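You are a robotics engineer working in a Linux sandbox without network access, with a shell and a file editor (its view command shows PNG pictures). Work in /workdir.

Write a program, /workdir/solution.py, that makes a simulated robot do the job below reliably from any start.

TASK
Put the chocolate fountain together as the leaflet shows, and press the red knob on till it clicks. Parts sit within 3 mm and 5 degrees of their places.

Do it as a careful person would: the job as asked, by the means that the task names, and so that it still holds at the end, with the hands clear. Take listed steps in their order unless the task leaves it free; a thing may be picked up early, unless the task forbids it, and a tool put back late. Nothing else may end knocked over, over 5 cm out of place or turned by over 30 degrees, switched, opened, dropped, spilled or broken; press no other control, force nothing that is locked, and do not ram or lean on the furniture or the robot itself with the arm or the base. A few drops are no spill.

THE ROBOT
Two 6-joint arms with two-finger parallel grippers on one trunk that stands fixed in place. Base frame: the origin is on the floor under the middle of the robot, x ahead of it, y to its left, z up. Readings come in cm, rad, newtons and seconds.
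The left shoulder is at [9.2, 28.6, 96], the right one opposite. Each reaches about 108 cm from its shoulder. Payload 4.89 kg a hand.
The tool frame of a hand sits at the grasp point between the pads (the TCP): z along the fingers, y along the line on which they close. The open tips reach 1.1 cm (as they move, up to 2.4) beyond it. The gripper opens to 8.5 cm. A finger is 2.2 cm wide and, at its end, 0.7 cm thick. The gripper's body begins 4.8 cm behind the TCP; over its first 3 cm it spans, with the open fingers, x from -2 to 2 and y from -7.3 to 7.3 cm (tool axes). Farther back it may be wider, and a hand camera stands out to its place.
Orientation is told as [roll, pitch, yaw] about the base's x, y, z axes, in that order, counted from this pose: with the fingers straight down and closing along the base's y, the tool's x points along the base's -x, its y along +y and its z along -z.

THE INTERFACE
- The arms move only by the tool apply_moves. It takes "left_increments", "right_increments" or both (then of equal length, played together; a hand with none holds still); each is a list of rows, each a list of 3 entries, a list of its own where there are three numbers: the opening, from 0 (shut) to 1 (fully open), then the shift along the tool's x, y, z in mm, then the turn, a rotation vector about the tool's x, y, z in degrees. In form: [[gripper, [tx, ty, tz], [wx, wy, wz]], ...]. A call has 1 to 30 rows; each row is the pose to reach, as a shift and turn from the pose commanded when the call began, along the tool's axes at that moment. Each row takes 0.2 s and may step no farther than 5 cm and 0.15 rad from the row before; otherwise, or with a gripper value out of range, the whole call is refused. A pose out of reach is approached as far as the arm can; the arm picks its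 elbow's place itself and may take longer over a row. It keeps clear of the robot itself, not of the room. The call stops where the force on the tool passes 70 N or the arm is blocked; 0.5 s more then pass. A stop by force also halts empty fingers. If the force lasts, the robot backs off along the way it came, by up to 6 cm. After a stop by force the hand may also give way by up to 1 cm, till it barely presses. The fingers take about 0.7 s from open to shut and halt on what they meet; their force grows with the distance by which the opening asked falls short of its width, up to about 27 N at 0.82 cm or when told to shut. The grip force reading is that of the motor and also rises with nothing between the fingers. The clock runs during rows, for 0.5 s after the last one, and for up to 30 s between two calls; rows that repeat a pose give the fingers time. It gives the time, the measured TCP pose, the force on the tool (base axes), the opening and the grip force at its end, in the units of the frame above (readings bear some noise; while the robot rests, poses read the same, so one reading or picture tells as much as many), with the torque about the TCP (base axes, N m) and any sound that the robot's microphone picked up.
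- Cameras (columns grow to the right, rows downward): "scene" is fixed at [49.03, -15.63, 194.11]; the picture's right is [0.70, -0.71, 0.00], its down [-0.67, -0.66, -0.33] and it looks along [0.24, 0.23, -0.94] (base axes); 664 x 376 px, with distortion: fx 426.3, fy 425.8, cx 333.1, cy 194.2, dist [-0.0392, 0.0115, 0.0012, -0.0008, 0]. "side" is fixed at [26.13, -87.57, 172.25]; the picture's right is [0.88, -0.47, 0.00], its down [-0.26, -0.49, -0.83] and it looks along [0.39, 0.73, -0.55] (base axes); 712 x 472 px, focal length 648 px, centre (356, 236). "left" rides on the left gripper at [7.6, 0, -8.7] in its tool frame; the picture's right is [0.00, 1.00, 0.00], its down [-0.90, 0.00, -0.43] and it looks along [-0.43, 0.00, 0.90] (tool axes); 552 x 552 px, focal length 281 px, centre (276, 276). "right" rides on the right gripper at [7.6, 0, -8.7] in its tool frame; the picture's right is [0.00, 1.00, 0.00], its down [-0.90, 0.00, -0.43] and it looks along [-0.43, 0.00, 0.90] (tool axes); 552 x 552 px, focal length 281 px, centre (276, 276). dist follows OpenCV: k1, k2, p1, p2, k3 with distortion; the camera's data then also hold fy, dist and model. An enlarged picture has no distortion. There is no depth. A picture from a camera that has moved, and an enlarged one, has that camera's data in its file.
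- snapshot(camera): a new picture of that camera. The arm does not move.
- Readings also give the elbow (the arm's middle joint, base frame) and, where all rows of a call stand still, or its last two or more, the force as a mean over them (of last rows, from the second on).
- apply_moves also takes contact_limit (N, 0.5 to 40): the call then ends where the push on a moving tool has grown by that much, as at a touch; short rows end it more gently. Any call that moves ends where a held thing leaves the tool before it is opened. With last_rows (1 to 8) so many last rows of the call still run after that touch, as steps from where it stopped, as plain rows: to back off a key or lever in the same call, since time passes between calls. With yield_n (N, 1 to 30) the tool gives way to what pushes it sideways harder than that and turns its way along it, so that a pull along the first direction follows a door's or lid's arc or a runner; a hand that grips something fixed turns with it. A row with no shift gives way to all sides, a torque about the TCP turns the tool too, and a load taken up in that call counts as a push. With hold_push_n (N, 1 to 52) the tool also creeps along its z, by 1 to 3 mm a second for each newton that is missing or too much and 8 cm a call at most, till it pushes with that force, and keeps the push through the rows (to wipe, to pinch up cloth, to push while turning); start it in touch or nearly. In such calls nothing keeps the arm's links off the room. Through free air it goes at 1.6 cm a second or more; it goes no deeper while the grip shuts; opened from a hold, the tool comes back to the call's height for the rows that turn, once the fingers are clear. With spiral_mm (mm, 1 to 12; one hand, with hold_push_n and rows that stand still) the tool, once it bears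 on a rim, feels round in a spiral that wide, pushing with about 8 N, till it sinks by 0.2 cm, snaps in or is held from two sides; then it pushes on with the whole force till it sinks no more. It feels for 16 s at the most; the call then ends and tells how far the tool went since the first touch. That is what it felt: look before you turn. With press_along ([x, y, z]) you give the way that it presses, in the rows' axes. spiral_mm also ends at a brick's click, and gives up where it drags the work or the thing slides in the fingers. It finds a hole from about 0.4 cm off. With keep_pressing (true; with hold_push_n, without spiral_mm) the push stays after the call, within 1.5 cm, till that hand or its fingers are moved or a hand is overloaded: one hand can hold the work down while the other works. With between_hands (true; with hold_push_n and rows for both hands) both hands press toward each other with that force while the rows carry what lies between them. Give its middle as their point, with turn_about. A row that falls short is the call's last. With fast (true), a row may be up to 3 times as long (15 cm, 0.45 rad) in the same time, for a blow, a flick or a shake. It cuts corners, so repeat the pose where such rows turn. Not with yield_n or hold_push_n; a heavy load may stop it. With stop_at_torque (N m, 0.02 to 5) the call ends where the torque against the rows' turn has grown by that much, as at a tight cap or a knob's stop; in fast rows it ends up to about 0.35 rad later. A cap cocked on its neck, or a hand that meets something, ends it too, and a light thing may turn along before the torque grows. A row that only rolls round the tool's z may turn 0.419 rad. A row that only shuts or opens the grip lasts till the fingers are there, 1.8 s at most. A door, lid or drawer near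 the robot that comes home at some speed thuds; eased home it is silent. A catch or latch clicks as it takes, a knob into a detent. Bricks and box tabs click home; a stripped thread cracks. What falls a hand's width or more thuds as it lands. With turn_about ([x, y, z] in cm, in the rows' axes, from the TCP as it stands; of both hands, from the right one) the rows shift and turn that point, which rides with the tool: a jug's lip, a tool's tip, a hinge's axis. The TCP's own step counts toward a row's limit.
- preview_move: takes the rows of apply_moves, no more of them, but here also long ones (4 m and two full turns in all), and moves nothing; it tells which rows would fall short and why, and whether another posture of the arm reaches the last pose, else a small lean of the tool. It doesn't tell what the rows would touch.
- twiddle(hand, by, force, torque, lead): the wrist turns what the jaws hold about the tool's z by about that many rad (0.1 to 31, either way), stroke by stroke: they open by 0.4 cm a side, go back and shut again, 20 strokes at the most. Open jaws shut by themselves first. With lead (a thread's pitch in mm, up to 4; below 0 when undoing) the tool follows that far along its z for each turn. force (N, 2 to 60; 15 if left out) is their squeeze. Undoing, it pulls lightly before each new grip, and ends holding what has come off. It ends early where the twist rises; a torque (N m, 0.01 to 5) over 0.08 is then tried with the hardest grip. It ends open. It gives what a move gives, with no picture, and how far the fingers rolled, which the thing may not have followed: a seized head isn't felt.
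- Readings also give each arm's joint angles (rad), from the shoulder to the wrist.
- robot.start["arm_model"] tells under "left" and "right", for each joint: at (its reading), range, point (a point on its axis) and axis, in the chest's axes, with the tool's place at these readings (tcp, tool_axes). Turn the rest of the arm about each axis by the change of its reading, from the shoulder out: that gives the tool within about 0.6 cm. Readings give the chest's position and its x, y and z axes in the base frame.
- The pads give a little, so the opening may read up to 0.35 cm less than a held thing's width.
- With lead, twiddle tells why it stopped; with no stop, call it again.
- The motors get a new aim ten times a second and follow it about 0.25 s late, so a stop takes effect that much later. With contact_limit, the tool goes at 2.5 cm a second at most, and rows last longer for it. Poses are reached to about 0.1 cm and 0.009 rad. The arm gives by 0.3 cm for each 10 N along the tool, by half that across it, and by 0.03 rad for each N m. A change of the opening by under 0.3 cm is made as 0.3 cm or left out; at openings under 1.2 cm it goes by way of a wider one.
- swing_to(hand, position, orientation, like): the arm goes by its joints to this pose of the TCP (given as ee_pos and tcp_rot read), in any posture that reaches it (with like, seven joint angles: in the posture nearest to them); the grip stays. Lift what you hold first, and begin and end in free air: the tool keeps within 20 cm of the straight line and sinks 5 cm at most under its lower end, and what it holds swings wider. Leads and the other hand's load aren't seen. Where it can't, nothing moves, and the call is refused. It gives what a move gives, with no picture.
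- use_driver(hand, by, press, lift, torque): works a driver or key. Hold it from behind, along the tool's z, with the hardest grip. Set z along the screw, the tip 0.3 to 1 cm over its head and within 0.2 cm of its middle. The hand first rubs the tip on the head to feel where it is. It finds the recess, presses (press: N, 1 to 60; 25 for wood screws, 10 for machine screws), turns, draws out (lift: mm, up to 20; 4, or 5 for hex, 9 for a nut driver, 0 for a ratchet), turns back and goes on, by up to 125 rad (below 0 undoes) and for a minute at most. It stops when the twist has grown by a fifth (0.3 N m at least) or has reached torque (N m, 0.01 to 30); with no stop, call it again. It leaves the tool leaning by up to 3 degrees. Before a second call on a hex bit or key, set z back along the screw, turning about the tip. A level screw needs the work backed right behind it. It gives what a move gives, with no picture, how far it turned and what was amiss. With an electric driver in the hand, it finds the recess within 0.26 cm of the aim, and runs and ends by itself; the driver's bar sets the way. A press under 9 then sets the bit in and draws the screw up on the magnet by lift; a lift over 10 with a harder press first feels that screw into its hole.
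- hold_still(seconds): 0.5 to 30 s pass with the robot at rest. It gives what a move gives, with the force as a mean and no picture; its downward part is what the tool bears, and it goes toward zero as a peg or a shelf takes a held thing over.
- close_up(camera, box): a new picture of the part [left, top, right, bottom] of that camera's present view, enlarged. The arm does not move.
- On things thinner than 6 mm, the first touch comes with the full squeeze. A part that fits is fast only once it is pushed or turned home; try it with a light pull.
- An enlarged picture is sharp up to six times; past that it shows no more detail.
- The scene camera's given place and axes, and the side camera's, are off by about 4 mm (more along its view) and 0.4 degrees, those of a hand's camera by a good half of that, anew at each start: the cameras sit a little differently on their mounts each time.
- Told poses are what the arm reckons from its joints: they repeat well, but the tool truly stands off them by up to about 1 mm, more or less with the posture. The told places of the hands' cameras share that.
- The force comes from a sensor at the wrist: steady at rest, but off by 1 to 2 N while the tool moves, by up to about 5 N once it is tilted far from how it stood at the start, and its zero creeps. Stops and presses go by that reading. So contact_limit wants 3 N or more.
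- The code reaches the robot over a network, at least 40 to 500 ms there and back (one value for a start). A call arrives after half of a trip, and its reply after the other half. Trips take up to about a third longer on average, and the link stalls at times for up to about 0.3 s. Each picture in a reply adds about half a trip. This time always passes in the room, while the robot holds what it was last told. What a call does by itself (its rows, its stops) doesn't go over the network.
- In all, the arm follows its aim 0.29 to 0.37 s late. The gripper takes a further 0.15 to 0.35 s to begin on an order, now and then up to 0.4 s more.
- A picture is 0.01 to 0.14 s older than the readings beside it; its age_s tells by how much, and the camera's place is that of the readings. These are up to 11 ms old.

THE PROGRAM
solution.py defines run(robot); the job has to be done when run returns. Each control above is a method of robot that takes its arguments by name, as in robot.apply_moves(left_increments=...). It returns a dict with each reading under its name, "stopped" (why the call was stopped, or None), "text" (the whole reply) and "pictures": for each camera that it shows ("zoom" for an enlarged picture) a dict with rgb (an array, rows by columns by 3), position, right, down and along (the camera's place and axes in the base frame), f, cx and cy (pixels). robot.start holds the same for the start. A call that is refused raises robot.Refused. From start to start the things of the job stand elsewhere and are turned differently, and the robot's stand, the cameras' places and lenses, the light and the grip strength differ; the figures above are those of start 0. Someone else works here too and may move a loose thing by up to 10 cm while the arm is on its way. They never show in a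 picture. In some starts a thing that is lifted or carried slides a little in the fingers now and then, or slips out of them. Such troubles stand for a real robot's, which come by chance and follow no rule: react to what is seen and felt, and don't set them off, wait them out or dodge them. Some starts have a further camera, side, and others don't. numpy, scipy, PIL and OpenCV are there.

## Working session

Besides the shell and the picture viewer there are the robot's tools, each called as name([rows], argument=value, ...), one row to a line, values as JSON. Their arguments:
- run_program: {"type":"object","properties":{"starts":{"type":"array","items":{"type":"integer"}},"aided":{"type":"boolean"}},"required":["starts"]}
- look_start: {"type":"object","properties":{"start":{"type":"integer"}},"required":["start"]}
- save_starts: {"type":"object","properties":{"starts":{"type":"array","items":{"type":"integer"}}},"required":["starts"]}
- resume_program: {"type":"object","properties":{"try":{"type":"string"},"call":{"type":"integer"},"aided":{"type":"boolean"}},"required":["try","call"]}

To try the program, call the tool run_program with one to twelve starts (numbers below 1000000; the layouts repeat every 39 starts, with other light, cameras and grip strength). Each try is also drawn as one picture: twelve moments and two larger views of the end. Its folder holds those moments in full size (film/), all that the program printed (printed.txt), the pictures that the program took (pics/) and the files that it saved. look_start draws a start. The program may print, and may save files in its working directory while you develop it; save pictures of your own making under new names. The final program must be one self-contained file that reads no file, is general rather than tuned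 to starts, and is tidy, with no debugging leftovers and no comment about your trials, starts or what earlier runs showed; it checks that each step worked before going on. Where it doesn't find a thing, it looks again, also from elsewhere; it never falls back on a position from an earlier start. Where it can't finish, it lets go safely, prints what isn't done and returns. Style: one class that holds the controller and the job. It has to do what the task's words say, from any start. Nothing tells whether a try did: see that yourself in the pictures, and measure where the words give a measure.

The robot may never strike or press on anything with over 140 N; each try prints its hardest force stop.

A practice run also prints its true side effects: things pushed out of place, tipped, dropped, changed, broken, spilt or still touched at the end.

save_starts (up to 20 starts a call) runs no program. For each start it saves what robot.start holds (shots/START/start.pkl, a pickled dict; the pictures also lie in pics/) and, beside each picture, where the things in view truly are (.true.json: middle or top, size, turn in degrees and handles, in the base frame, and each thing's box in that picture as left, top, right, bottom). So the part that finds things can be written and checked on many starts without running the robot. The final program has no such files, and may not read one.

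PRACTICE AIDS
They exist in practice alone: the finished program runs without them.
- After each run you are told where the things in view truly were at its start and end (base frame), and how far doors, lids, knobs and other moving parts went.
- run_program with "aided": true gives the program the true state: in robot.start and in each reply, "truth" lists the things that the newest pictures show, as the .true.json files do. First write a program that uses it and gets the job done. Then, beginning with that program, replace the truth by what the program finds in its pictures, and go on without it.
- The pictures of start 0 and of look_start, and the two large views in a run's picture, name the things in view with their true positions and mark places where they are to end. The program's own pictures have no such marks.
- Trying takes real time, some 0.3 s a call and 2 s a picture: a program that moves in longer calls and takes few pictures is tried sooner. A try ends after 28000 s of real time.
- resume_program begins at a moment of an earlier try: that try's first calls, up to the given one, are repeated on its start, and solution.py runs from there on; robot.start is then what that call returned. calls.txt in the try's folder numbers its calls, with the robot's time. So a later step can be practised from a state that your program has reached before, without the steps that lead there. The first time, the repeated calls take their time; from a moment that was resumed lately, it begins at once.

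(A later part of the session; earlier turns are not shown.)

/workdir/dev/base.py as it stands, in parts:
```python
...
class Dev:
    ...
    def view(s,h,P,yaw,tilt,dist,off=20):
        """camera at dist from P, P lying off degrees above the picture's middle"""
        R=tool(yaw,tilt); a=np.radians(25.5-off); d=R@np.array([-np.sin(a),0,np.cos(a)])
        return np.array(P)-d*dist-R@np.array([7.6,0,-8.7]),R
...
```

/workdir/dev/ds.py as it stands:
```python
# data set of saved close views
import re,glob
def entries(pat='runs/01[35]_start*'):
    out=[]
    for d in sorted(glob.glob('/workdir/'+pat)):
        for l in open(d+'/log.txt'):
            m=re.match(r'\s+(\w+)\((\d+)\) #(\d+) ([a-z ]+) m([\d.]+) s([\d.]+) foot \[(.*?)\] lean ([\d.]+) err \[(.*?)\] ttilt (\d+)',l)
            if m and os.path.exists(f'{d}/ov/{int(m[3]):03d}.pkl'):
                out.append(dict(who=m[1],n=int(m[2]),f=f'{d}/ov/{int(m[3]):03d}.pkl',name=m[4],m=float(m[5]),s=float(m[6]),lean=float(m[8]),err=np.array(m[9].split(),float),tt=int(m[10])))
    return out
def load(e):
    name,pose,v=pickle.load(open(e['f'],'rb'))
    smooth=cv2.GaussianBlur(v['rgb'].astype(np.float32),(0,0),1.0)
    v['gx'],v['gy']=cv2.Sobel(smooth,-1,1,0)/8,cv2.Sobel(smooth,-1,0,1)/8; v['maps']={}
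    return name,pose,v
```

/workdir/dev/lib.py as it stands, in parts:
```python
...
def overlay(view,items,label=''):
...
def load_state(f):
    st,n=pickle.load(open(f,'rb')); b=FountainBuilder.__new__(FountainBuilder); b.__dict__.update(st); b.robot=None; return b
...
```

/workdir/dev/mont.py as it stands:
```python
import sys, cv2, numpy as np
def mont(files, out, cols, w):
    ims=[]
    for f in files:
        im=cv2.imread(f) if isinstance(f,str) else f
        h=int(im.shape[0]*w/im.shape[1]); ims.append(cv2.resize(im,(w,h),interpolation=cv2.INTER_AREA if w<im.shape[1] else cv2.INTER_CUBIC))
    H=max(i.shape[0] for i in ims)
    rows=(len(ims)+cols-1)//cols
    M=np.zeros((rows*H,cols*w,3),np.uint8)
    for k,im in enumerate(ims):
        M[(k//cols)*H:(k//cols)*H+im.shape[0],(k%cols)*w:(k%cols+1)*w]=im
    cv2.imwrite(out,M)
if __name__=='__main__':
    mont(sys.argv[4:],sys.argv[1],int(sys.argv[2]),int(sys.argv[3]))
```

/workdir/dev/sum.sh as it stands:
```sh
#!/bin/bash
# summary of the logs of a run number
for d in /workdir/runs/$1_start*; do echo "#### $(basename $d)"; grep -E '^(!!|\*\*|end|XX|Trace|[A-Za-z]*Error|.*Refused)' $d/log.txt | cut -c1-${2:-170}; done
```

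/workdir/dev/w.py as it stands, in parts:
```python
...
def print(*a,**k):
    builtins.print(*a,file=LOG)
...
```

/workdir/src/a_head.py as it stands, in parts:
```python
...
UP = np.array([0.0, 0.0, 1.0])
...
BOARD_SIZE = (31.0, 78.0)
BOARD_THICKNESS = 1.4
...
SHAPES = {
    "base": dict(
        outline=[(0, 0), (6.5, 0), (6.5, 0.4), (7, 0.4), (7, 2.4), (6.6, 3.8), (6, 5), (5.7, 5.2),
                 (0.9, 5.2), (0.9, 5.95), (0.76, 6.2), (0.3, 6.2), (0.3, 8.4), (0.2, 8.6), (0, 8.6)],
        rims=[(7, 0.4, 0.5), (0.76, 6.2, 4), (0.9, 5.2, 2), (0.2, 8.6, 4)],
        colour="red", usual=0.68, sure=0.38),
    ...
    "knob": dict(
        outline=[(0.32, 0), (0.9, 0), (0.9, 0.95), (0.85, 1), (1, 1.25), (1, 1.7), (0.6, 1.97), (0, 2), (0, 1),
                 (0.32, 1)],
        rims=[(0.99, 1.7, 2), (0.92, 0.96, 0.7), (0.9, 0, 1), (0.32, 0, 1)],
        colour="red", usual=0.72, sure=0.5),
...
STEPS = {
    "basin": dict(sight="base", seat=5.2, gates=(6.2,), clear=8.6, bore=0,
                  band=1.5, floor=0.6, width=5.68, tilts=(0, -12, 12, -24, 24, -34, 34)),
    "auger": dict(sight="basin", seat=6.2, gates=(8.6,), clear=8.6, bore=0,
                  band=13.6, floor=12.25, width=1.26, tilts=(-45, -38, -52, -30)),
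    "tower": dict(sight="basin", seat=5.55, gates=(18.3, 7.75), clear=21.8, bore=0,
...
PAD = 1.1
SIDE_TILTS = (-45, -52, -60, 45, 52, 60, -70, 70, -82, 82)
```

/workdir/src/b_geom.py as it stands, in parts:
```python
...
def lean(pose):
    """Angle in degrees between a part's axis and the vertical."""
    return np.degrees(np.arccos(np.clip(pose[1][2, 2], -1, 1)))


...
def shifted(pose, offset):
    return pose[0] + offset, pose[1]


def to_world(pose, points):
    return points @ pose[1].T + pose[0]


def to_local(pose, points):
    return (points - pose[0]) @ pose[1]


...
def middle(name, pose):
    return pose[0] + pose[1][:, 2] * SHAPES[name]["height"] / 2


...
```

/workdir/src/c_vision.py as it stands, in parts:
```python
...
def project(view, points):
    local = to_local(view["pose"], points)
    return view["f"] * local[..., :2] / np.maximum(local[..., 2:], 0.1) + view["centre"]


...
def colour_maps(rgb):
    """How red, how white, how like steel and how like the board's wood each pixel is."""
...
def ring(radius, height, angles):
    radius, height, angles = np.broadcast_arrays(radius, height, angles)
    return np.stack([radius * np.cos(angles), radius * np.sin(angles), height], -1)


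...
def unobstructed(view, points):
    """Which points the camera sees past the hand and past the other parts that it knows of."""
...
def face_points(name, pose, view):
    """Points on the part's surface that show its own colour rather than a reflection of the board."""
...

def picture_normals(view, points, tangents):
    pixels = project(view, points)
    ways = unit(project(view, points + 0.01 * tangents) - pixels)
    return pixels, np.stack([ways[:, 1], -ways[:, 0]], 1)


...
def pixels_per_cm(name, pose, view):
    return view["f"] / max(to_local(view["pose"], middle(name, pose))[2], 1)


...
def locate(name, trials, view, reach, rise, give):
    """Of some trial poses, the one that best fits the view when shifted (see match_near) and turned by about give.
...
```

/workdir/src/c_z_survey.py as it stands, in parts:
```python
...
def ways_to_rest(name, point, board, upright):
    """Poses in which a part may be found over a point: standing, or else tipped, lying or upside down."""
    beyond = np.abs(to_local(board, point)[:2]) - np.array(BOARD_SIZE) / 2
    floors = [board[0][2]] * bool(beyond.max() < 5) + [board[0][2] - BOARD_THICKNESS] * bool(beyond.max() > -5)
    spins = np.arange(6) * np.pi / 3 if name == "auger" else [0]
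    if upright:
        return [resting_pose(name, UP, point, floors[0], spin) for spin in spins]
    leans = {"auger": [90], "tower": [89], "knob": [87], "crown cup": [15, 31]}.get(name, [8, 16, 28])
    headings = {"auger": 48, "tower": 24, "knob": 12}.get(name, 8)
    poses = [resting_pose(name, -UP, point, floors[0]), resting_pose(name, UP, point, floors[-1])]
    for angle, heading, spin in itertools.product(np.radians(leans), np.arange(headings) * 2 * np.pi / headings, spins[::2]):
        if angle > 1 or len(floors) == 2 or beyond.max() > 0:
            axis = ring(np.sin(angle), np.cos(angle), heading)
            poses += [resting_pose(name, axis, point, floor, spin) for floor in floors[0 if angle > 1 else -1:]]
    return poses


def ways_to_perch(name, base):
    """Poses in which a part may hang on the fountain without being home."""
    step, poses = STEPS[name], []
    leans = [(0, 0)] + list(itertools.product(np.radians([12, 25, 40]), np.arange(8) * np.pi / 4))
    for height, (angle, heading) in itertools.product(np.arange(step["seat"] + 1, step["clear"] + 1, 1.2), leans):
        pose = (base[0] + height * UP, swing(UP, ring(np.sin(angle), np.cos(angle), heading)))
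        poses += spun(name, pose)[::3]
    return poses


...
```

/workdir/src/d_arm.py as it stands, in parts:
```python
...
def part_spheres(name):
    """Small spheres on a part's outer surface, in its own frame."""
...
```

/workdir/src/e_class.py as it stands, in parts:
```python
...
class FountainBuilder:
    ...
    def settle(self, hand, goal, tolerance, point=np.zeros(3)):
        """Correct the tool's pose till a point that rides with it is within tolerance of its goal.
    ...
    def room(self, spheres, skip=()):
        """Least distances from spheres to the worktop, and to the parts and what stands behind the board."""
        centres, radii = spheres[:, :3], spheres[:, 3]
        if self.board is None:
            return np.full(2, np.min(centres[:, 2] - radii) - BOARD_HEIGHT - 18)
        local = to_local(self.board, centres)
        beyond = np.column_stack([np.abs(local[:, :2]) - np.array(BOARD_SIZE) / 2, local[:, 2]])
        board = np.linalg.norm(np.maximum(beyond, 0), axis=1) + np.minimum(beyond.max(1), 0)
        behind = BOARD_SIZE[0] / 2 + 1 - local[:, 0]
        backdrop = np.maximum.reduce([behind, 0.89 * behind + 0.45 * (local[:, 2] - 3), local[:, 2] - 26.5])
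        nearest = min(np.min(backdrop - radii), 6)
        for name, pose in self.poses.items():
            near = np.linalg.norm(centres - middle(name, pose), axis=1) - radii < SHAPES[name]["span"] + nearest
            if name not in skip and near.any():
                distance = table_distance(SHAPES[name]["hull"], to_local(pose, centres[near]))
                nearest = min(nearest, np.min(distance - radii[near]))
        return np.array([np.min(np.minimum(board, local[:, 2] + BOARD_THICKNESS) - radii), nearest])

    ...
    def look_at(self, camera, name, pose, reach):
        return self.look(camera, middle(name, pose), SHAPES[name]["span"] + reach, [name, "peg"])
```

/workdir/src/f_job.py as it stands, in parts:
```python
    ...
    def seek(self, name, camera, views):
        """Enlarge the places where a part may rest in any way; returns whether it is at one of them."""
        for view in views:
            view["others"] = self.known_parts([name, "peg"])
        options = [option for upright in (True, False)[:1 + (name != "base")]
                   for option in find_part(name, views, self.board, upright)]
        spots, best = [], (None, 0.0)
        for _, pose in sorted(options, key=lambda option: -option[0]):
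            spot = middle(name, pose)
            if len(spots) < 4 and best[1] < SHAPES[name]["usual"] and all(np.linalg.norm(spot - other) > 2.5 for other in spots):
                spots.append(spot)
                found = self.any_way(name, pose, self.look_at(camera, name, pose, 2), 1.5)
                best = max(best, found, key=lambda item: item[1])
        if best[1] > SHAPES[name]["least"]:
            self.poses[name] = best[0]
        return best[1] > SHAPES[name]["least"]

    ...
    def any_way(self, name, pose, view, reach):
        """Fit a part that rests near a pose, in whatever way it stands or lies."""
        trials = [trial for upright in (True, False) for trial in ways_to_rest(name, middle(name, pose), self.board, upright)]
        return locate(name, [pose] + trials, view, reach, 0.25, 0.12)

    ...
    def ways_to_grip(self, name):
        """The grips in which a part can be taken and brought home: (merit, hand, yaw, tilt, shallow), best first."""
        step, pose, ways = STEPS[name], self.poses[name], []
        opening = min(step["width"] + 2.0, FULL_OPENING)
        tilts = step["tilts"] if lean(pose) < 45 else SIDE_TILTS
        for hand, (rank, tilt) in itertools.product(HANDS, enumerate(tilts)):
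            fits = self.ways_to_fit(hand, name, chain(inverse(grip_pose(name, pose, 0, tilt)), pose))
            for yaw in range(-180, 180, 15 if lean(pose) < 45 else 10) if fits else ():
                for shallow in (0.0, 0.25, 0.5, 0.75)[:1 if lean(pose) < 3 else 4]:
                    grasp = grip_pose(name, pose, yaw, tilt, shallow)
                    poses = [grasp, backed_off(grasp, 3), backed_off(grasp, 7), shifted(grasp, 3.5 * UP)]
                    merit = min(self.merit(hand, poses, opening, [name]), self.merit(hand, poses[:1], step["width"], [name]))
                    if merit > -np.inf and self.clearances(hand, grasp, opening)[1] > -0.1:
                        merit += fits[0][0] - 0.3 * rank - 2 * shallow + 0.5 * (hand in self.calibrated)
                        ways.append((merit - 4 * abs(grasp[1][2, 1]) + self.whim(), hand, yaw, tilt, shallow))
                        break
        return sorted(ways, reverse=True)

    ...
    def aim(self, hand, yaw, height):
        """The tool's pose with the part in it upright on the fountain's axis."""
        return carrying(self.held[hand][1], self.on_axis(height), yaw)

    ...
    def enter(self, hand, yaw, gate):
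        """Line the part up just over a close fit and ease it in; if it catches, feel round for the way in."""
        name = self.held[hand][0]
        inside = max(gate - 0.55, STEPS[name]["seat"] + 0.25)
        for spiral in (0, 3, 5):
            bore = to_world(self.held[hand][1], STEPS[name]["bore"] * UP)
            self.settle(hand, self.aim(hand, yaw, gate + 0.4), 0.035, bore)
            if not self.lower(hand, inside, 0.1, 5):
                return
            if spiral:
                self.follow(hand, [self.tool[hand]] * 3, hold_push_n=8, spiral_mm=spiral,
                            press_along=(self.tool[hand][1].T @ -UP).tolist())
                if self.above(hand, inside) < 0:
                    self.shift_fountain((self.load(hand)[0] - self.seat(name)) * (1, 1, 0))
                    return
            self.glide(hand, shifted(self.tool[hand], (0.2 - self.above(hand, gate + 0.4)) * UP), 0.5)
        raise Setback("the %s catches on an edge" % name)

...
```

View /workdir/start0/pics/000_scene.png

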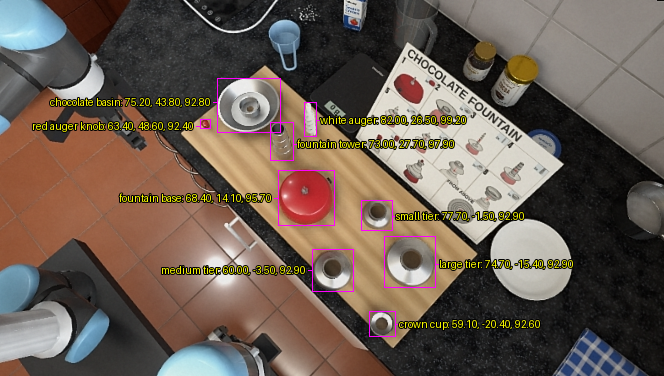

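```bash
cd /workdir; ls runs | tail -30; dev/sum.sh 016 150; ls runs/016_start14 runs/016_start14/film; ls dev/KEEP dev/RESUME
```

```text
008_start10
008_start11
008_start12
008_start14
008_start2
008_start3
008_start5
008_start6
009_start0
010_start0
011_start0
012_start0
013_start0
013_start15
014_start0
015_start1
015_start12
015_start13
015_start14
015_start2
015_start3
015_start6
015_start9
016_start0
016_start12
016_start14
016_start3
016_start4
016_start5
016_start7
#### 016_start0
!! [143] Setback in follow: the small tier slipped out of the fingers 
!! [154] Setback in approach: there is no way to grip the small tier 
!! [162] Setback in approach: there is no way to grip the small tier 
!! [186] Setback in approach: there is no way to grip the small tier 
!! [211] Setback in approach: there is no way to grip the small tier 
!! [236] Setback in approach: there is no way to grip the small tier 
!! [261] Setback in approach: there is no way to grip the small tier 
end 6 False 263 t 1001.7 cpu 634 MB 316
#### 016_start12
** [19] truth moved basin [71.0, 35.0, 92.8] 0 -> [64.1, 37.9, 92.8] 0
!! [20] Setback in examine: the basin isn't where it was 
XX basin 6.2 0.15 stopped [ 0.09 -0.03 -0.37] [-1.5, -1.9, -2.8]
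XX basin 6.2 0.3 stopped [ 0.21  0.04 -0.09] [-1.7, -1.3, -0.6]
XX text ['the left tool went since the first touch: [-0.1, -0.06, -0.77]', 'stopped in row 3 (left hand): it sank and bears again, or is held from two
XX spiral [ 0.11  0.02 -0.87] [0.1, -0.6, 0.0]
XX auger 8.6 0.15 passed [-0.05  0.07 -0.57] [-1.2, 1.1, -0.6]
XX auger 8.6 0.3 passed [-0.03  0.1  -0.62] [-1.6, -0.6, -0.8]
XX tower 18.3 0.15 passed [ 0.14  0.02 -0.54] [-0.7, 1.3, -1.2]
XX tower 18.3 0.3 passed [ 0.21  0.3  -0.52] [-0.3, 0.9, -1.7]
XX tower 7.75 0.15 passed [ 0.07  0.04 -0.58] [-0.5, 1.4, -1.7]
XX tower 7.75 0.3 stopped [ 0.21  0.19 -0.06] [-1.8, -0.5, -0.2]
XX text ['the left tool went since the first touch: [-0.13, -0.07, -2.0]', 'stopped in row 3 (left hand): it sank and bears again, or is held from two
XX spiral [ 0.31  0.12 -2.08] [-0.5, 0.6, -0.4]
XX large tier 11.35 0.15 passed [ 0.1   0.07 -0.54] [-0.4, -0.2, 0.5]
XX large tier 11.35 0.3 stopped [ 0.18  0.14 -0.08] [-0.7, -0.1, 2.0]
XX text ['the right tool went since the first touch: [-0.05, -0.24, -3.04]', 'stopped in row 3 (right hand): it sank and bears again, or is held from 
XX spiral [ 0.15  0.02 -3.1 ] [-1.0, -0.4, 1.9]
XX medium tier 14.2 0.15 passed [ 0.15  0.08 -0.58] [-1.4, -0.1, 0.9]
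XX medium tier 14.2 0.3 passed [ 0.24  0.23 -0.35] [-0.1, 0.1, 4.9]
XX small tier 17.15 0.15 passed [ 0.13  0.11 -0.49] [-0.9, 0.3, 0.8]
XX small tier 17.15 0.3 passed [ 0.22  0.16 -0.55] [-0.6, -0.5, 0.2]
XX crown cup 18.55 0.15 passed [ 0.11  0.07 -0.48] [0.9, -0.1, 0.5]
XX crown cup 18.55 0.3 passed [ 0.19  0.2  -0.51] [0.1, -0.3, 3.5]
XX knob 21.8 0.15 passed [ 0.15  0.03 -0.59] [0.6, 0.2, 0.4]
XX knob 21.8 0.3 stopped [ 0.15  0.2  -0.03] [0.0, 0.9, 0.8]
XX text ['the left tool went since the first touch: [-0.05, 0.03, 0.0]']
XX spiral [ 0.17  0.27 -0.04] [0.6, -0.4, 9.4]
end 9 True 330 t 870.3 cpu 170 MB 316
#### 016_start14
** [15] truth moved basin [72.1, 35.5, 92.8] 0 -> [65.7, 38.0, 92.8] 0
!! [20] Setback in calibrate: the basin isn't where it was 
!! [211] Setback in examine: the knob isn't where it was 
!! [253] Setback in enter: the knob catches on an edge 
!! [282] Setback in enter: the knob catches on an edge 
!! [305] Setback in examine: the knob isn't where it was 
!! [330] Setback in approach: there is no way to grip the knob 
!! [355] Setback in approach: there is no way to grip the knob 
!! [380] Setback in approach: there is no way to grip the knob 
end 8 False 382 t 1422.5 cpu 784 MB 323
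#### 016_start3
!! [24] Setback in follow: the basin slipped out of the fingers 
end 9 True 222 t 669.4 cpu 201 MB 325
#### 016_start4
end 9 True 208 t 522.9 cpu 90 MB 275
#### 016_start5
end 9 True 218 t 507.4 cpu 123 MB 275
#### 016_start7
!! [22] Setback in follow: the basin slipped out of the fingers 
** [31] truth moved basin [76.0, 25.1, 92.8] 0 -> [79.1, 25.5, 92.8] 0
end 9 True 235 t 583.7 cpu 149 MB 317
runs/016_start14:
calls.txt
film
film.png
log.txt
ov
pics
printed.txt
solution.py
state_010.pkl
state_020.pkl
state_030.pkl
state_047.pkl
state_061.pkl
state_067.pkl
state_082.pkl
state_088.pkl
state_108.pkl
state_125.pkl
state_143.pkl
state_149.pkl
state_166.pkl
state_172.pkl
state_187.pkl
state_193.pkl
state_208.pkl
state_211.pkl
state_226.pkl
state_234.pkl
state_253.pkl
state_259.pkl
state_282.pkl
state_303.pkl
state_305.pkl
state_330.pkl
state_355.pkl
state_380.pkl

runs/016_start14/film:
00_0s.png
01_63s.png
02_98s.png
03_205s.png
04_261s.png
05_322s.png
06_408s.png
07_509s.png
08_642s.png
09_911s.png
10_1147s.png
11_1422s.png
dev/KEEP
dev/RESUME
```

```bash
cd /workdir; grep -n "knob" runs/016_start14/log.txt | cut -c1-170 | grep -v "survey" | head -50
```

```text
2:  any_way(28) #2 knob m0.38 s1.00 foot [55.02 33.59 92.13] lean 88.8 err [0.11 0.43 1.15] ttilt 86
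3:  any_way(16) #3 knob m0.62 s0.75 foot [71.61 35.75 90.75] lean 7.5 err [15.79  2.75  0.74] ttilt 86
4:  any_way(16) #4 knob m0.61 s0.37 foot [63.66  8.97 90.88] lean 12.8 err [  7.64 -24.32   0.86] ttilt 86
19:  any_way(28) #12 knob m0.34 s1.00 foot [55.8  32.67 91.99] lean 79.7 err [-0.16  0.56  1.16] ttilt 86
20:  any_way(16) #13 knob m0.62 s0.77 foot [65.14 38.2  91.  ] lean 8.9 err [9.32 5.23 0.99] ttilt 86
21:  any_way(16) #14 knob m0.61 s0.39 foot [63.62  8.97 91.13] lean 12.8 err [  7.6  -24.32   1.11] ttilt 86
167:== [208] t586 take knob
169:  examine(1) #68 knob m0.06 s1.00 foot [65.21 35.56 90.61] lean 8.4 err [9.23 2.58 0.6 ] ttilt 86
170:  any_way(16) #69 knob m0.06 s1.00 foot [64.05 38.76 92.65] lean 80.3 err [9.14 5.74 1.82] ttilt 86
171:!! [211] Setback in examine: the knob isn't where it was 
172:Setback with the knob: the knob isn't where it was
174:  any_way(28) #70 knob m0.35 s1.00 foot [55.62 32.88 92.08] lean 86.3 err [ 0.72 -0.26  1.15] ttilt 86
175:  any_way(28) #71 knob m0.46 s1.00 foot [51.23 19.33 92.42] lean 87.0 err [ -3.67 -13.77   1.48] ttilt 86
176:  any_way(16) #72 knob m0.55 s1.00 foot [50.4  20.36 91.44] lean 96.0 err [ -5.5  -13.74   0.34] ttilt 86
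177:  any_way(28) #73 knob m0.40 s1.00 foot [58.96 45.44 92.98] lean 96.7 err [ 2.07 12.39  1.87] ttilt 86
178:  any_way(28) #74 knob m0.66 s1.00 foot [56.82 33.13 91.12] lean 85.1 err [-0.08  0.05  0.21] ttilt 86
179:  any_way(28) #75 knob m0.54 s1.00 foot [51.41 24.49 93.16] lean 108.8 err [-4.5  -7.67  1.84] ttilt 86
180:  any_way(28) #76 knob m0.37 s1.00 foot [57.14 46.03 90.56] lean 79.7 err [ 2.22 12.93 -0.27] ttilt 86
181:  any_way(28) #77 knob m0.31 s1.00 foot [84.99 46.01 91.62] lean 74.7 err [30.05 12.8   0.88] ttilt 86
183:== [226] t664 take knob
185:  examine(1) #78 knob m0.78 s1.00 foot [56.93 33.06 91.03] lean 85.1 err [ 0.04 -0.02  0.12] ttilt 86
187:  examine(1) #79 knob m0.81 s1.00 foot [56.98 33.05 91.03] lean 86.2 err [ 0.09 -0.03  0.1 ] ttilt 86
190:== [234] t730 fit knob right
191:  check_grip(1) #80 knob m0.71 s0.93 foot [ 70.48   7.95 115.88] lean 1.2 err [-0.   -0.05  0.08] ttilt 1
192:  check_grip(25) #81 knob m0.72 s0.93 foot [ 70.48   7.95 115.88] lean 1.2 err [-0.   -0.05  0.08] ttilt 1
196:  check_grip(1) #84 knob m0.71 s0.93 foot [ 70.78   8.15 113.73] lean 0.3 err [ 0.08 -0.05  0.03] ttilt 1
197:  check_grip(25) #85 knob m0.71 s0.93 foot [ 70.78   8.15 113.73] lean 0.3 err [ 0.08 -0.05  0.03] ttilt 1
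206:!! [253] Setback in enter: the knob catches on an edge 
207:Setback with the knob: the knob catches on an edge
211:== [259] t820 fit knob right
212:  check_grip(1) #86 knob m0.78 s0.91 foot [ 70.76   8.05 115.99] lean 0.7 err [ 0.07 -0.04  0.09] ttilt 1
216:  check_grip(1) #89 knob m0.76 s0.89 foot [ 70.6    8.11 113.75] lean 0.8 err [-0.11 -0.3   0.05] ttilt 0
225:!! [282] Setback in enter: the knob catches on an edge 
226:Setback with the knob: the knob catches on an edge
231:  any_way(16) #90 knob m0.53 s1.00 foot [ 64.16 -18.65  92.77] lean 85.4 err [-0.23  0.18  0.45] ttilt 86
232:  any_way(16) #91 knob m0.50 s1.00 foot [50.48 18.74 90.39] lean 84.7 err [-12.93  38.54  -1.92] ttilt 86
233:  any_way(28) #92 knob m0.40 s1.00 foot [59.12 45.77 91.72] lean 97.9 err [-5.27 64.64 -0.82] ttilt 86
234:  any_way(28) #93 knob m0.40 s1.00 foot [54.65 13.45 91.37] lean 93.3 err [-9.75 32.25 -1.09] ttilt 86
235:  any_way(28) #94 knob m0.45 s1.00 foot [51.4  24.43 93.1 ] lean 108.7 err [-12.01  44.18   0.38] ttilt 86
236:  any_way(16) #95 knob m0.56 s1.00 foot [50.53 29.13 91.39] lean 101.1 err [-12.88  48.91  -1.2 ] ttilt 86
237:  any_way(28) #96 knob m0.38 s1.00 foot [58.23 45.63 93.05] lean 100.1 err [-6.15 64.43  0.47] ttilt 86
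238:  any_way(28) #97 knob m0.38 s1.00 foot [72.52 45.33 90.75] lean 80.4 err [ 9.12 65.12 -1.49] ttilt 86
240:== [303] t962 take knob
242:  examine(1) #98 knob m0.41 s1.00 foot [50.95 27.09 92.23] lean 102.5 err [-12.42  46.86  -0.39] ttilt 86
243:  any_way(16) #99 knob m0.38 s1.00 foot [50.85 27.75 91.  ] lean 83.5 err [-11.56  46.55  -1.29] ttilt 86
244:!! [305] Setback in examine: the knob isn't where it was 
245:Setback with the knob: the knob isn't where it was
247:  any_way(16) #100 knob m0.34 s1.00 foot [ 63.26 -18.66  91.69] lean 11.7 err [-0.12  0.35  0.26] ttilt 86
248:  any_way(28) #101 knob m0.47 s1.00 foot [51.29 19.44 91.42] lean 86.8 err [-11.11  38.24  -0.92] ttilt 86
249:  any_way(16) #102 knob m0.44 s1.00 foot [50.44 18.71 90.75] lean 84.2 err [-12.96  38.51  -1.55] ttilt 86
```

```bash
cd /workdir; cat > dev/k1.py <<'E'
exec(open('/workdir/dev/lib.py').read()); exec(open('/workdir/dev/ds.py').read())
ims=[]
for n in (78,79,80,89,70,90):
    name,pose,v=load(dict(f=f'runs/016_start14/ov/{n:03d}.pkl'))
    c=project(v,middle(name,pose)); r=int(pixels_per_cm(name,pose,v)*1.8)
    x,y=int(c[0]),int(c[1]); 
    raw=v['rgb'][:,:,::-1].copy(); ov=overlay(v,[(name,pose)])
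    cr=lambda im:cv2.resize(cv2.copyMakeBorder(im,r,r,r,r,0)[y:y+2*r,x:x+2*r],(300,300),interpolation=cv2.INTER_CUBIC)
    ims.append(np.vstack([cr(raw),cr(ov)])); print(n,pixels_per_cm(name,pose,v))
cv2.imwrite('/tmp/k.png',np.hstack(ims)[:, :1800])
E
python3 dev/k1.py; cat dev/t5.py dev/t5s.py dev/rims.py | cut -c1-220
```

```text
78 70.08004661802003
79 127.75005336374767
80 127.48259633453236
89 129.7383530035961
70 28.821403510858733
90 27.6790543227651
exec(open('/workdir/dev/lib.py').read()); exec(open('/workdir/dev/ds.py').read())
import collections
E=[e for e in entries() if np.linalg.norm(e['err'][:2])<.8 and abs(e['lean']-e['tt'])<1.5 and e['n'] not in (50,152) and e['m']>.4 and not(e['who']=='check_grip' and 'tier' in e['name'] and e['s']<.6)]
rng=np.random.default_rng(0); R=collections.defaultdict(list); k=int(sys.argv[1])
for e in [e for e in E if e['name'] in sys.argv[2:] or len(sys.argv)<3][k::2]:
    name,pose,v=load(e); who=e['who']
    reach={'examine':2.5,'check_target':2,'calibrate':3}.get(who,.5)
    t=shifted(pose,np.append(rng.uniform(-1,1,2)*min(reach*.4,.9),rng.uniform(-.1,.1)))
    p,m=locate(name,spun(name,t) if who!='check_grip' else [t],v,reach,.5 if who=='check_grip' else .25,.04)
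    d=np.linalg.norm(middle(name,p)-middle(name,pose))
    # negative: the part expected 3.5 cm aside with a small reach
    side=v['pose'][1][:,0]*(1,1,0)
    pn,mn=locate(name,spun(name,shifted(pose,2.2*unit(side))),v,1,.25,.04)
    R[name,who].append((e['m'],m,d,mn,e['f'][14:]))
pickle.dump(dict(R),open(f'/tmp/t5_{k}.pkl','wb'))
import pickle,numpy as np,collections
R=collections.defaultdict(list)
for k in (0,1):
    for a,b in pickle.load(open(f'/tmp/t5_{k}.pkl','rb')).items(): R[a]+=b
for a in sorted(R):
    A=np.array([r[:4] for r in R[a]])
    print(a,len(A),'old %.2f/%.2f new %.2f/%.2f neg max %.2f'%(A[:,0].min(),np.median(A[:,0]),A[:,1].min(),np.median(A[:,1]),A[:,3].max()),[(r[4],round(r[2],2),round(r[1],2)) for r in R[a] if r[2]>.2])
exec(open('/workdir/dev/lib.py').read()); exec(open('/workdir/dev/ds.py').read())
E=[e for e in entries() if np.linalg.norm(e['err'][:2])<.8 and abs(e['lean']-e['tt'])<1.5 and e['n'] not in (50,152) and e['m']>.5]
import collections
print(collections.Counter(e['name'] for e in E))
# edge evidence over the (r,z) plane: for each part, mean distinct gradient of circles near the outline
ims=[]
for name in sys.argv[1:]:
    sh=SHAPES[name]; step=.02 if sh['radius']<2 else .04
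    rs=np.arange(.1,sh['radius']+.3,step); zs=np.arange(-.3,sh['height']+.3,step)
    R,Z=np.meshgrid(rs,zs); near=np.abs(table_distance(sh['solid'],ring(R,Z,0)))<.25
    acc=np.zeros(R.shape); cnt=np.zeros(R.shape)
    es=[e for e in E if e['name']==name][:40]
    ang=np.arange(40)*np.pi/20
    for e in es:
        _,pose,v=load(e)
        P=ring(R[near][:,None],Z[near][:,None],ang); T=np.broadcast_to(ring(1,0,ang+np.pi/2),P.shape)
        W=to_world(pose,P.reshape(-1,3)); uv,N=picture_normals(v,W,T.reshape(-1,3)@pose[1].T)
        # visibility on nearest surface point, coarse
        C=np.array(sh['outline']+sh['outline'][:1],float); mk=np.concatenate([[0],np.cumsum(np.linalg.norm(np.diff(C,axis=0),axis=1))]); at=np.arange(0,mk[-1],.15)
        S=np.stack([np.interp(at,mk,C[:,0]),np.interp(at,mk,C[:,1])],1); SP=ring(S[:,:1],S[:,1:],ang).reshape(-1,3)
        vis=(~hidden_by(sh,SP,to_local(pose,v['pose'][0]),True)&unobstructed(v,to_world(pose,SP))).reshape(len(S),-1)
        idx=np.argmin(np.hypot(R[near][:,None]-S[:,0],Z[near][:,None]-S[:,1]),1); ok=vis[idx]
        m=uv.astype(np.float32).reshape(-1,40,2); N=N.reshape(-1,40,2)
        gx,gy=(cv2.remap(v[k],m,None,cv2.INTER_LINEAR) for k in('gx','gy'))
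        a=np.linalg.norm(gx*N[...,:1]+gy*N[...,1:],axis=-1); b=np.linalg.norm(gx*N[...,1:]-gy*N[...,:1],axis=-1)
        c=np.maximum(a-1.5*b-v['grain']/2,0); c=c/(c+6)
        acc[near]+=(c*ok).sum(1); cnt[near]+=ok.sum(1)
    M=acc/(cnt+40); mx=ndimage.maximum_filter(M,7)
    pk=[(round(R[i,j],2),round(Z[i,j],2),round(M[i,j],2)) for i,j in zip(*np.where((M==mx)&(M>.2)))]
    print(name,len(es),[tuple(map(float,p)) for p in pk])
    print('   rims',[(r,z,round(float(M[np.argmin(abs(zs-z)),np.argmin(abs(rs-r))]),2)) for r,z,w in sh['rims']])
```

View /tmp/k.png

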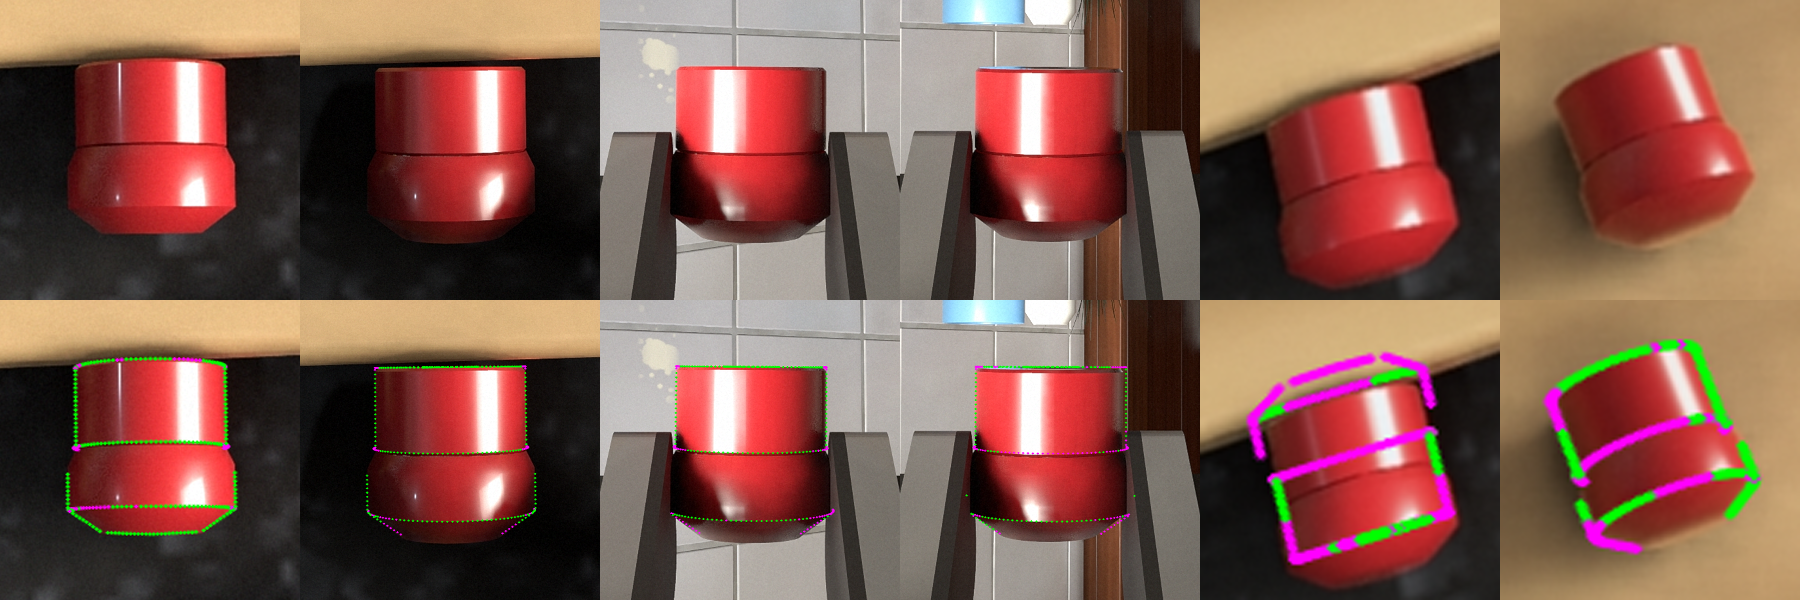

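```bash
cd /workdir; python3 dev/t5.py 0 knob & python3 dev/t5.py 1 knob; wait; python3 dev/t5s.py
python3 - <<'E'
import re
def sub(f,a,b,n=1):
    s=open(f).read(); assert s.count(a)>=1,(f,a); open(f,'w').write(s.replace(a,b) if n==0 else s.replace(a,b,n))
sub('src/a_head.py','''        outline=[(0.32, 0), (0.9, 0), (0.9, 0.95), (0.85, 1), (1, 1.25), (1, 1.7), (0.6, 1.97), (0, 2), (0, 1),
                 (0.32, 1)],
        rims=[(0.99, 1.7, 2), (0.92, 0.96, 0.7), (0.9, 0, 1), (0.32, 0, 1)],''','''        outline=[(0.32, 0), (0.9, 0), (0.9, 1), (1, 1.3), (1, 1.7), (0.6, 2), (0, 2), (0, 1), (0.32, 1)],
        rims=[(0.99, 1.7, 2), (0.91, 0.99, 1), (0.6, 2, 0.7), (0.89, 0, 1), (0.32, 0, 1)],''')
E
python3 dev/t5.py 0 knob & python3 dev/t5.py 1 knob; wait; python3 dev/t5s.py
cat > dev/k2.py <<'E'
exec(open('/workdir/dev/lib.py').read()); exec(open('/workdir/dev/ds.py').read())
for e in entries('runs/016_start*'):
    if e['name']!='knob': continue
    name,pose,v=load(e)
    if e['who']=='any_way' and np.linalg.norm(e['err'][:2])>1.5: 
        m=e['m']; p=pose
    else: p,m=locate(name,[pose],v,.5,.3,.05)
    F=face_points(name,p,v); F=F[unobstructed(v,F)]; uv=project(v,F).astype(int)
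    red=colour_maps(v['rgb'][uv[:,1],uv[:,0]])['red'].mean() if len(F) else -1
    print(e['f'][19:30],e['who'][:9],'%.2f %.2f red %.2f'%(e['m'],m,red),(e['err']+middle(name,p)-middle(name,pose)).round(2) if np.linalg.norm(e['err'])<2 else 'FALSE')
E
python3 dev/k2.py | awk '!/FALSE/ || $6>0.05'
```

```text
('knob', 'check_grip') 5 old 0.77/0.80 new 0.72/0.75 neg max 0.34 []
('knob', 'examine') 6 old 0.92/0.96 new 0.84/0.94 neg max 0.35 []
('knob', 'seated') 2 old 0.91/0.92 new 0.88/0.88 neg max 0.22 []
('knob', 'check_grip') 5 old 0.77/0.80 new 0.68/0.69 neg max 0.27 []
('knob', 'examine') 6 old 0.92/0.96 new 0.79/0.84 neg max 0.32 []
('knob', 'seated') 2 old 0.91/0.92 new 0.80/0.80 neg max 0.18 []
tart12/ov/0 any_way 0.92 0.81 red 0.91 [-0.23  0.11  0.93]
tart12/ov/0 examine 0.94 0.82 red 0.97 [-0.02 -0.12  0.24]
tart12/ov/0 examine 0.94 0.83 red 0.95 [ 0.   -0.09  0.13]
tart12/ov/0 check_gri 0.83 0.75 red 0.43 [-0.07 -0.01  0.15]
tart12/ov/0 check_gri 0.82 0.73 red 0.45 [-0.01  0.    0.09]
tart12/ov/0 check_gri 0.79 0.70 red 0.39 [-0.06 -0.01  0.08]
tart12/ov/0 check_sea 0.95 0.84 red 0.88 [-0.07  0.02  0.27]
tart14/ov/0 any_way 0.38 0.36 red 0.69 [0.11 0.43 1.15]
tart14/ov/0 any_way 0.34 0.32 red 0.74 [-0.19  0.49  1.48]
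tart14/ov/0 any_way 0.35 0.34 red 0.69 [ 0.72 -0.26  1.15]
tart14/ov/0 any_way 0.66 0.68 red 0.85 [-0.07  0.05  0.25]
tart14/ov/0 examine 0.78 0.78 red 0.84 [ 0.05 -0.02  0.1 ]
tart14/ov/0 examine 0.81 0.81 red 0.75 [ 0.09 -0.03  0.1 ]
tart14/ov/0 check_gri 0.71 0.73 red 0.68 [-0.   -0.05  0.08]
tart14/ov/0 check_gri 0.72 0.73 red 0.68 [-0.   -0.05  0.08]
tart14/ov/0 check_gri 0.71 0.73 red 0.65 [ 0.08 -0.05  0.03]
tart14/ov/0 check_gri 0.71 0.73 red 0.65 [ 0.08 -0.05  0.03]
tart14/ov/0 check_gri 0.78 0.79 red 0.66 [ 0.09 -0.01  0.09]
tart14/ov/0 check_gri 0.76 0.72 red 0.66 [-0.11 -0.3   0.05]
tart14/ov/0 any_way 0.53 0.51 red 0.71 [-0.16  0.08  0.09]
tart14/ov/1 any_way 0.34 0.28 red 0.78 [-0.13  0.33  0.27]
tart14/ov/1 any_way 0.49 0.49 red 0.40 FALSE
tart14/ov/1 any_way 0.79 0.70 red 0.92 [ 0.26 -0.02 -0.58]
tart14/ov/1 any_way 0.36 0.33 red 0.72 [-0.28  0.55 -0.03]
tart14/ov/1 any_way 0.60 0.60 red 0.20 FALSE
tart14/ov/1 any_way 0.33 0.33 red 0.31 FALSE
tart14/ov/1 any_way 0.76 0.69 red 0.94 [ 0.28  0.01 -0.73]
tart14/ov/1 any_way 0.33 0.30 red 0.77 [ 0.    0.39 -0.15]
tart14/ov/1 any_way 0.24 0.24 red 0.31 FALSE
tart14/ov/1 any_way 0.50 0.50 red 0.07 FALSE
tart14/ov/1 any_way 0.78 0.70 red 0.91 [ 0.24 -0.03 -0.88]
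tart3/ov/05 examine 0.91 0.84 red 0.86 [-0.01  0.01  0.05]
tart3/ov/06 examine 0.90 0.84 red 0.60 [-0.07 -0.01  0.04]
tart3/ov/06 check_gri 0.76 0.73 red 0.58 [-0.01 -0.    0.01]
tart3/ov/06 check_gri 0.75 0.68 red 0.58 [ 0.02 -0.04  0.06]
tart3/ov/06 check_sea 0.91 0.80 red 0.98 [-0.08 -0.04  0.09]
tart4/ov/05 examine 0.95 0.80 red 0.95 [ 0.05 -0.05  0.19]
tart4/ov/05 examine 0.92 0.84 red 0.92 [ 0.03 -0.05  0.08]
tart4/ov/05 check_gri 0.87 0.75 red 0.97 [-0.04 -0.    0.08]
tart4/ov/05 check_gri 0.87 0.76 red 0.96 [-0.04  0.    0.  ]
tart4/ov/05 check_sea 0.96 0.83 red 0.94 [-0.1  -0.    0.15]
tart5/ov/05 examine 0.90 0.80 red 0.82 [-0.01 -0.08  0.07]
tart5/ov/05 examine 0.86 0.83 red 0.89 [ 0.   -0.03  0.05]
tart5/ov/05 check_gri 0.74 0.69 red 0.44 [-0.05  0.05  0.04]
tart5/ov/06 check_gri 0.76 0.69 red 0.37 [ 0.05  0.05 -0.01]
tart5/ov/06 check_sea 0.92 0.81 red 0.92 [-0.06  0.04  0.12]
tart7/ov/05 examine 0.93 0.86 red 0.92 [-0.15 -0.09  0.15]
tart7/ov/05 examine 0.95 0.88 red 0.69 [-0.17 -0.1   0.13]
tart7/ov/06 check_gri 0.85 0.77 red 0.42 [-0.01 -0.04  0.02]
tart7/ov/06 check_gri 0.82 0.75 red 0.39 [-0.05 -0.03  0.03]
tart7/ov/06 check_sea 0.94 0.83 red 0.91 [-0.12 -0.    0.17]
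```

```bash
cd /workdir; cat > dev/ed.py <<'E'
def sub(f,a,b):
    f='/workdir/src/'+f; s=open(f).read(); assert s.count(a)==1,(f,a,s.count(a)); open(f,'w').write(s.replace(a,b))
E
python3 - <<'E'
exec(open('dev/ed.py').read())
sub('a_head.py','(0.91, 0.99, 1), (0.6, 2, 0.7), (0.89, 0, 1)','(0.91, 0.98, 0.8), (0.89, 0, 1)')
sub('c_vision.py','''def picture_normals(''','''def colour_share(name, pose, view):
    """How much of the part's surface in sight shows its colour."""
    faces = face_points(name, pose, view)
    col, row = project(view, faces[unobstructed(view, faces)]).astype(int).T
    return float(colour_maps(view["rgb"][row, col])[SHAPES[name]["colour"]].mean()) if len(col) else 0.0


def picture_normals(''')
sub('c_z_survey.py','''def ways_to_perch(''','''def board_distance(board, points):
    """Signed distance of points to the board."""
    local = to_local(board, points)
    beyond = np.column_stack([np.abs(local[:, :2]) - np.array(BOARD_SIZE) / 2, local[:, 2]])
    return np.linalg.norm(np.maximum(beyond, 0), axis=1) + np.minimum(beyond.max(1), 0)


def grounded(name, pose, view, board):
    """Distance is seen poorly from afar: slide a pose along the line of sight till it rests on the worktop."""
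    points, sight = to_world(pose, part_spheres(name)[:, :3]), middle(name, pose) - view["pose"][0]
    for floor in (board[0][2] - BOARD_THICKNESS, board[0][2]):
        offset = sight * (floor - points[:, 2].min()) / sight[2]
        if abs(offset[2]) < 2.5 and board_distance(board, points + offset).min() > -0.4:
            return shifted(pose, offset)
    return pose


def ways_to_perch(''')
sub('e_class.py','''        beyond = np.column_stack([np.abs(local[:, :2]) - np.array(BOARD_SIZE) / 2, local[:, 2]])
        board = np.linalg.norm(np.maximum(beyond, 0), axis=1) + np.minimum(beyond.max(1), 0)
''','''        worktop = np.minimum(board_distance(self.board, centres), local[:, 2] + BOARD_THICKNESS)
''')
sub('e_class.py','np.min(np.minimum(board, local[:, 2] + BOARD_THICKNESS) - radii)','np.min(worktop - radii)')
sub('f_job.py','''                found = self.any_way(name, pose, self.look_at(camera, name, pose, 2), 1.5)
                best = max(best, found, key=lambda item: item[1])
''','''                view = self.look_at(camera, name, pose, 2)
                pose, score = self.any_way(name, pose, view, 1.5)
                if SHAPES[name]["colour"] == "red":
                    score = np.sqrt(score * min(colour_share(name, pose, view) / 0.7, 1) ** 2)
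                best = max(best, (grounded(name, pose, view, self.board), score), key=lambda item: item[1])
''')
sub('f_job.py','np.sqrt(score * min(colour_share(name, pose, view) / 0.7, 1) ** 2)','np.sqrt(score) * min(colour_share(name, pose, view) / 0.65, 1)')
sub('c_z_survey.py','"knob": 12}','"knob": 18}')
sub('f_job.py','''        tilts = step["tilts"] if lean(pose) < 45 else SIDE_TILTS
''','''        tilts = step["tilts"] if lean(pose) < 45 else SIDE_TILTS[::-1 if name == "knob" else 1]
''')
sub('a_head.py','SIDE_TILTS = (-45, -52, -60, 45, 52, 60, -70, 70, -82, 82)','SIDE_TILTS = (-45, -52, -60, -70, -82, 82, 70, 45, 52, 60)')
sub('f_job.py','''        for spiral in (0, 3, 5):
            bore = to_world(self.held[hand][1], STEPS[name]["bore"] * UP)
            self.settle(hand, self.aim(hand, yaw, gate + 0.4), 0.035, bore)
''','''        tries = [(0, 0), (3, 0), (5, 0)]
        if name == "knob":
            tries[1:] = [(0, ring(0.22, 0, angle)) for angle in np.radians([0, 180, 60, 240, 120, 300])]
        for spiral, aside in tries:
            bore = to_world(self.held[hand][1], STEPS[name]["bore"] * UP)
            self.settle(hand, shifted(self.aim(hand, yaw, gate + 0.4), aside), 0.035, bore)
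''')
E
python3 dev/k2.py | grep -v FALSE | awk '{print $2,$3,$4}' | sort | awk '{a[$1]+=$2;b[$1]+=$3;n[$1]++} END{for(k in a) print k,a[k]/n[k],b[k]/n[k]}'
cat > dev/k3.py <<'E'
exec(open('/workdir/dev/lib.py').read())
b=load_state('runs/016_start14/state_226.pkl'); print(b.poses['knob'][0],lean(b.poses['knob'])); t=time.time()
W=b.ways_to_grip('knob'); print(time.time()-t,len(W)); print([(round(float(w[0]),1),*w[1:]) for w in W[:12]])
E
python3 dev/k3.py; dev/mk.sh w.py
```

```text
examine 0.899167 0.9
any_way 0.545 0.555
check_sea 0.936 0.926
check_gri 0.779412 0.792353
[56.816 33.125 91.123] 85.12063665904242
4.2754364013671875 40
[(6.6, 'right', -10, 60, 0.5), (6.1, 'right', -10, 52, 0.75), (5.7, 'left', 0, 60, 0.5), (5.4, 'right', 0, 52, 0.5), (5.4, 'left', 0, 70, 0.25), (5.4, 'left', 0, 52, 0.5), (5.3, 'left', -10, 60, 0.5), (5.1, 'right', 170, -70, 0.5), (5.1, 'left', 0, 45, 0.5), (5.0, 'right', -10, 45, 0.75), (5.0, 'right', 0, 60, 0.5), (4.9, 'right', 170, -60, 0.5)]
```

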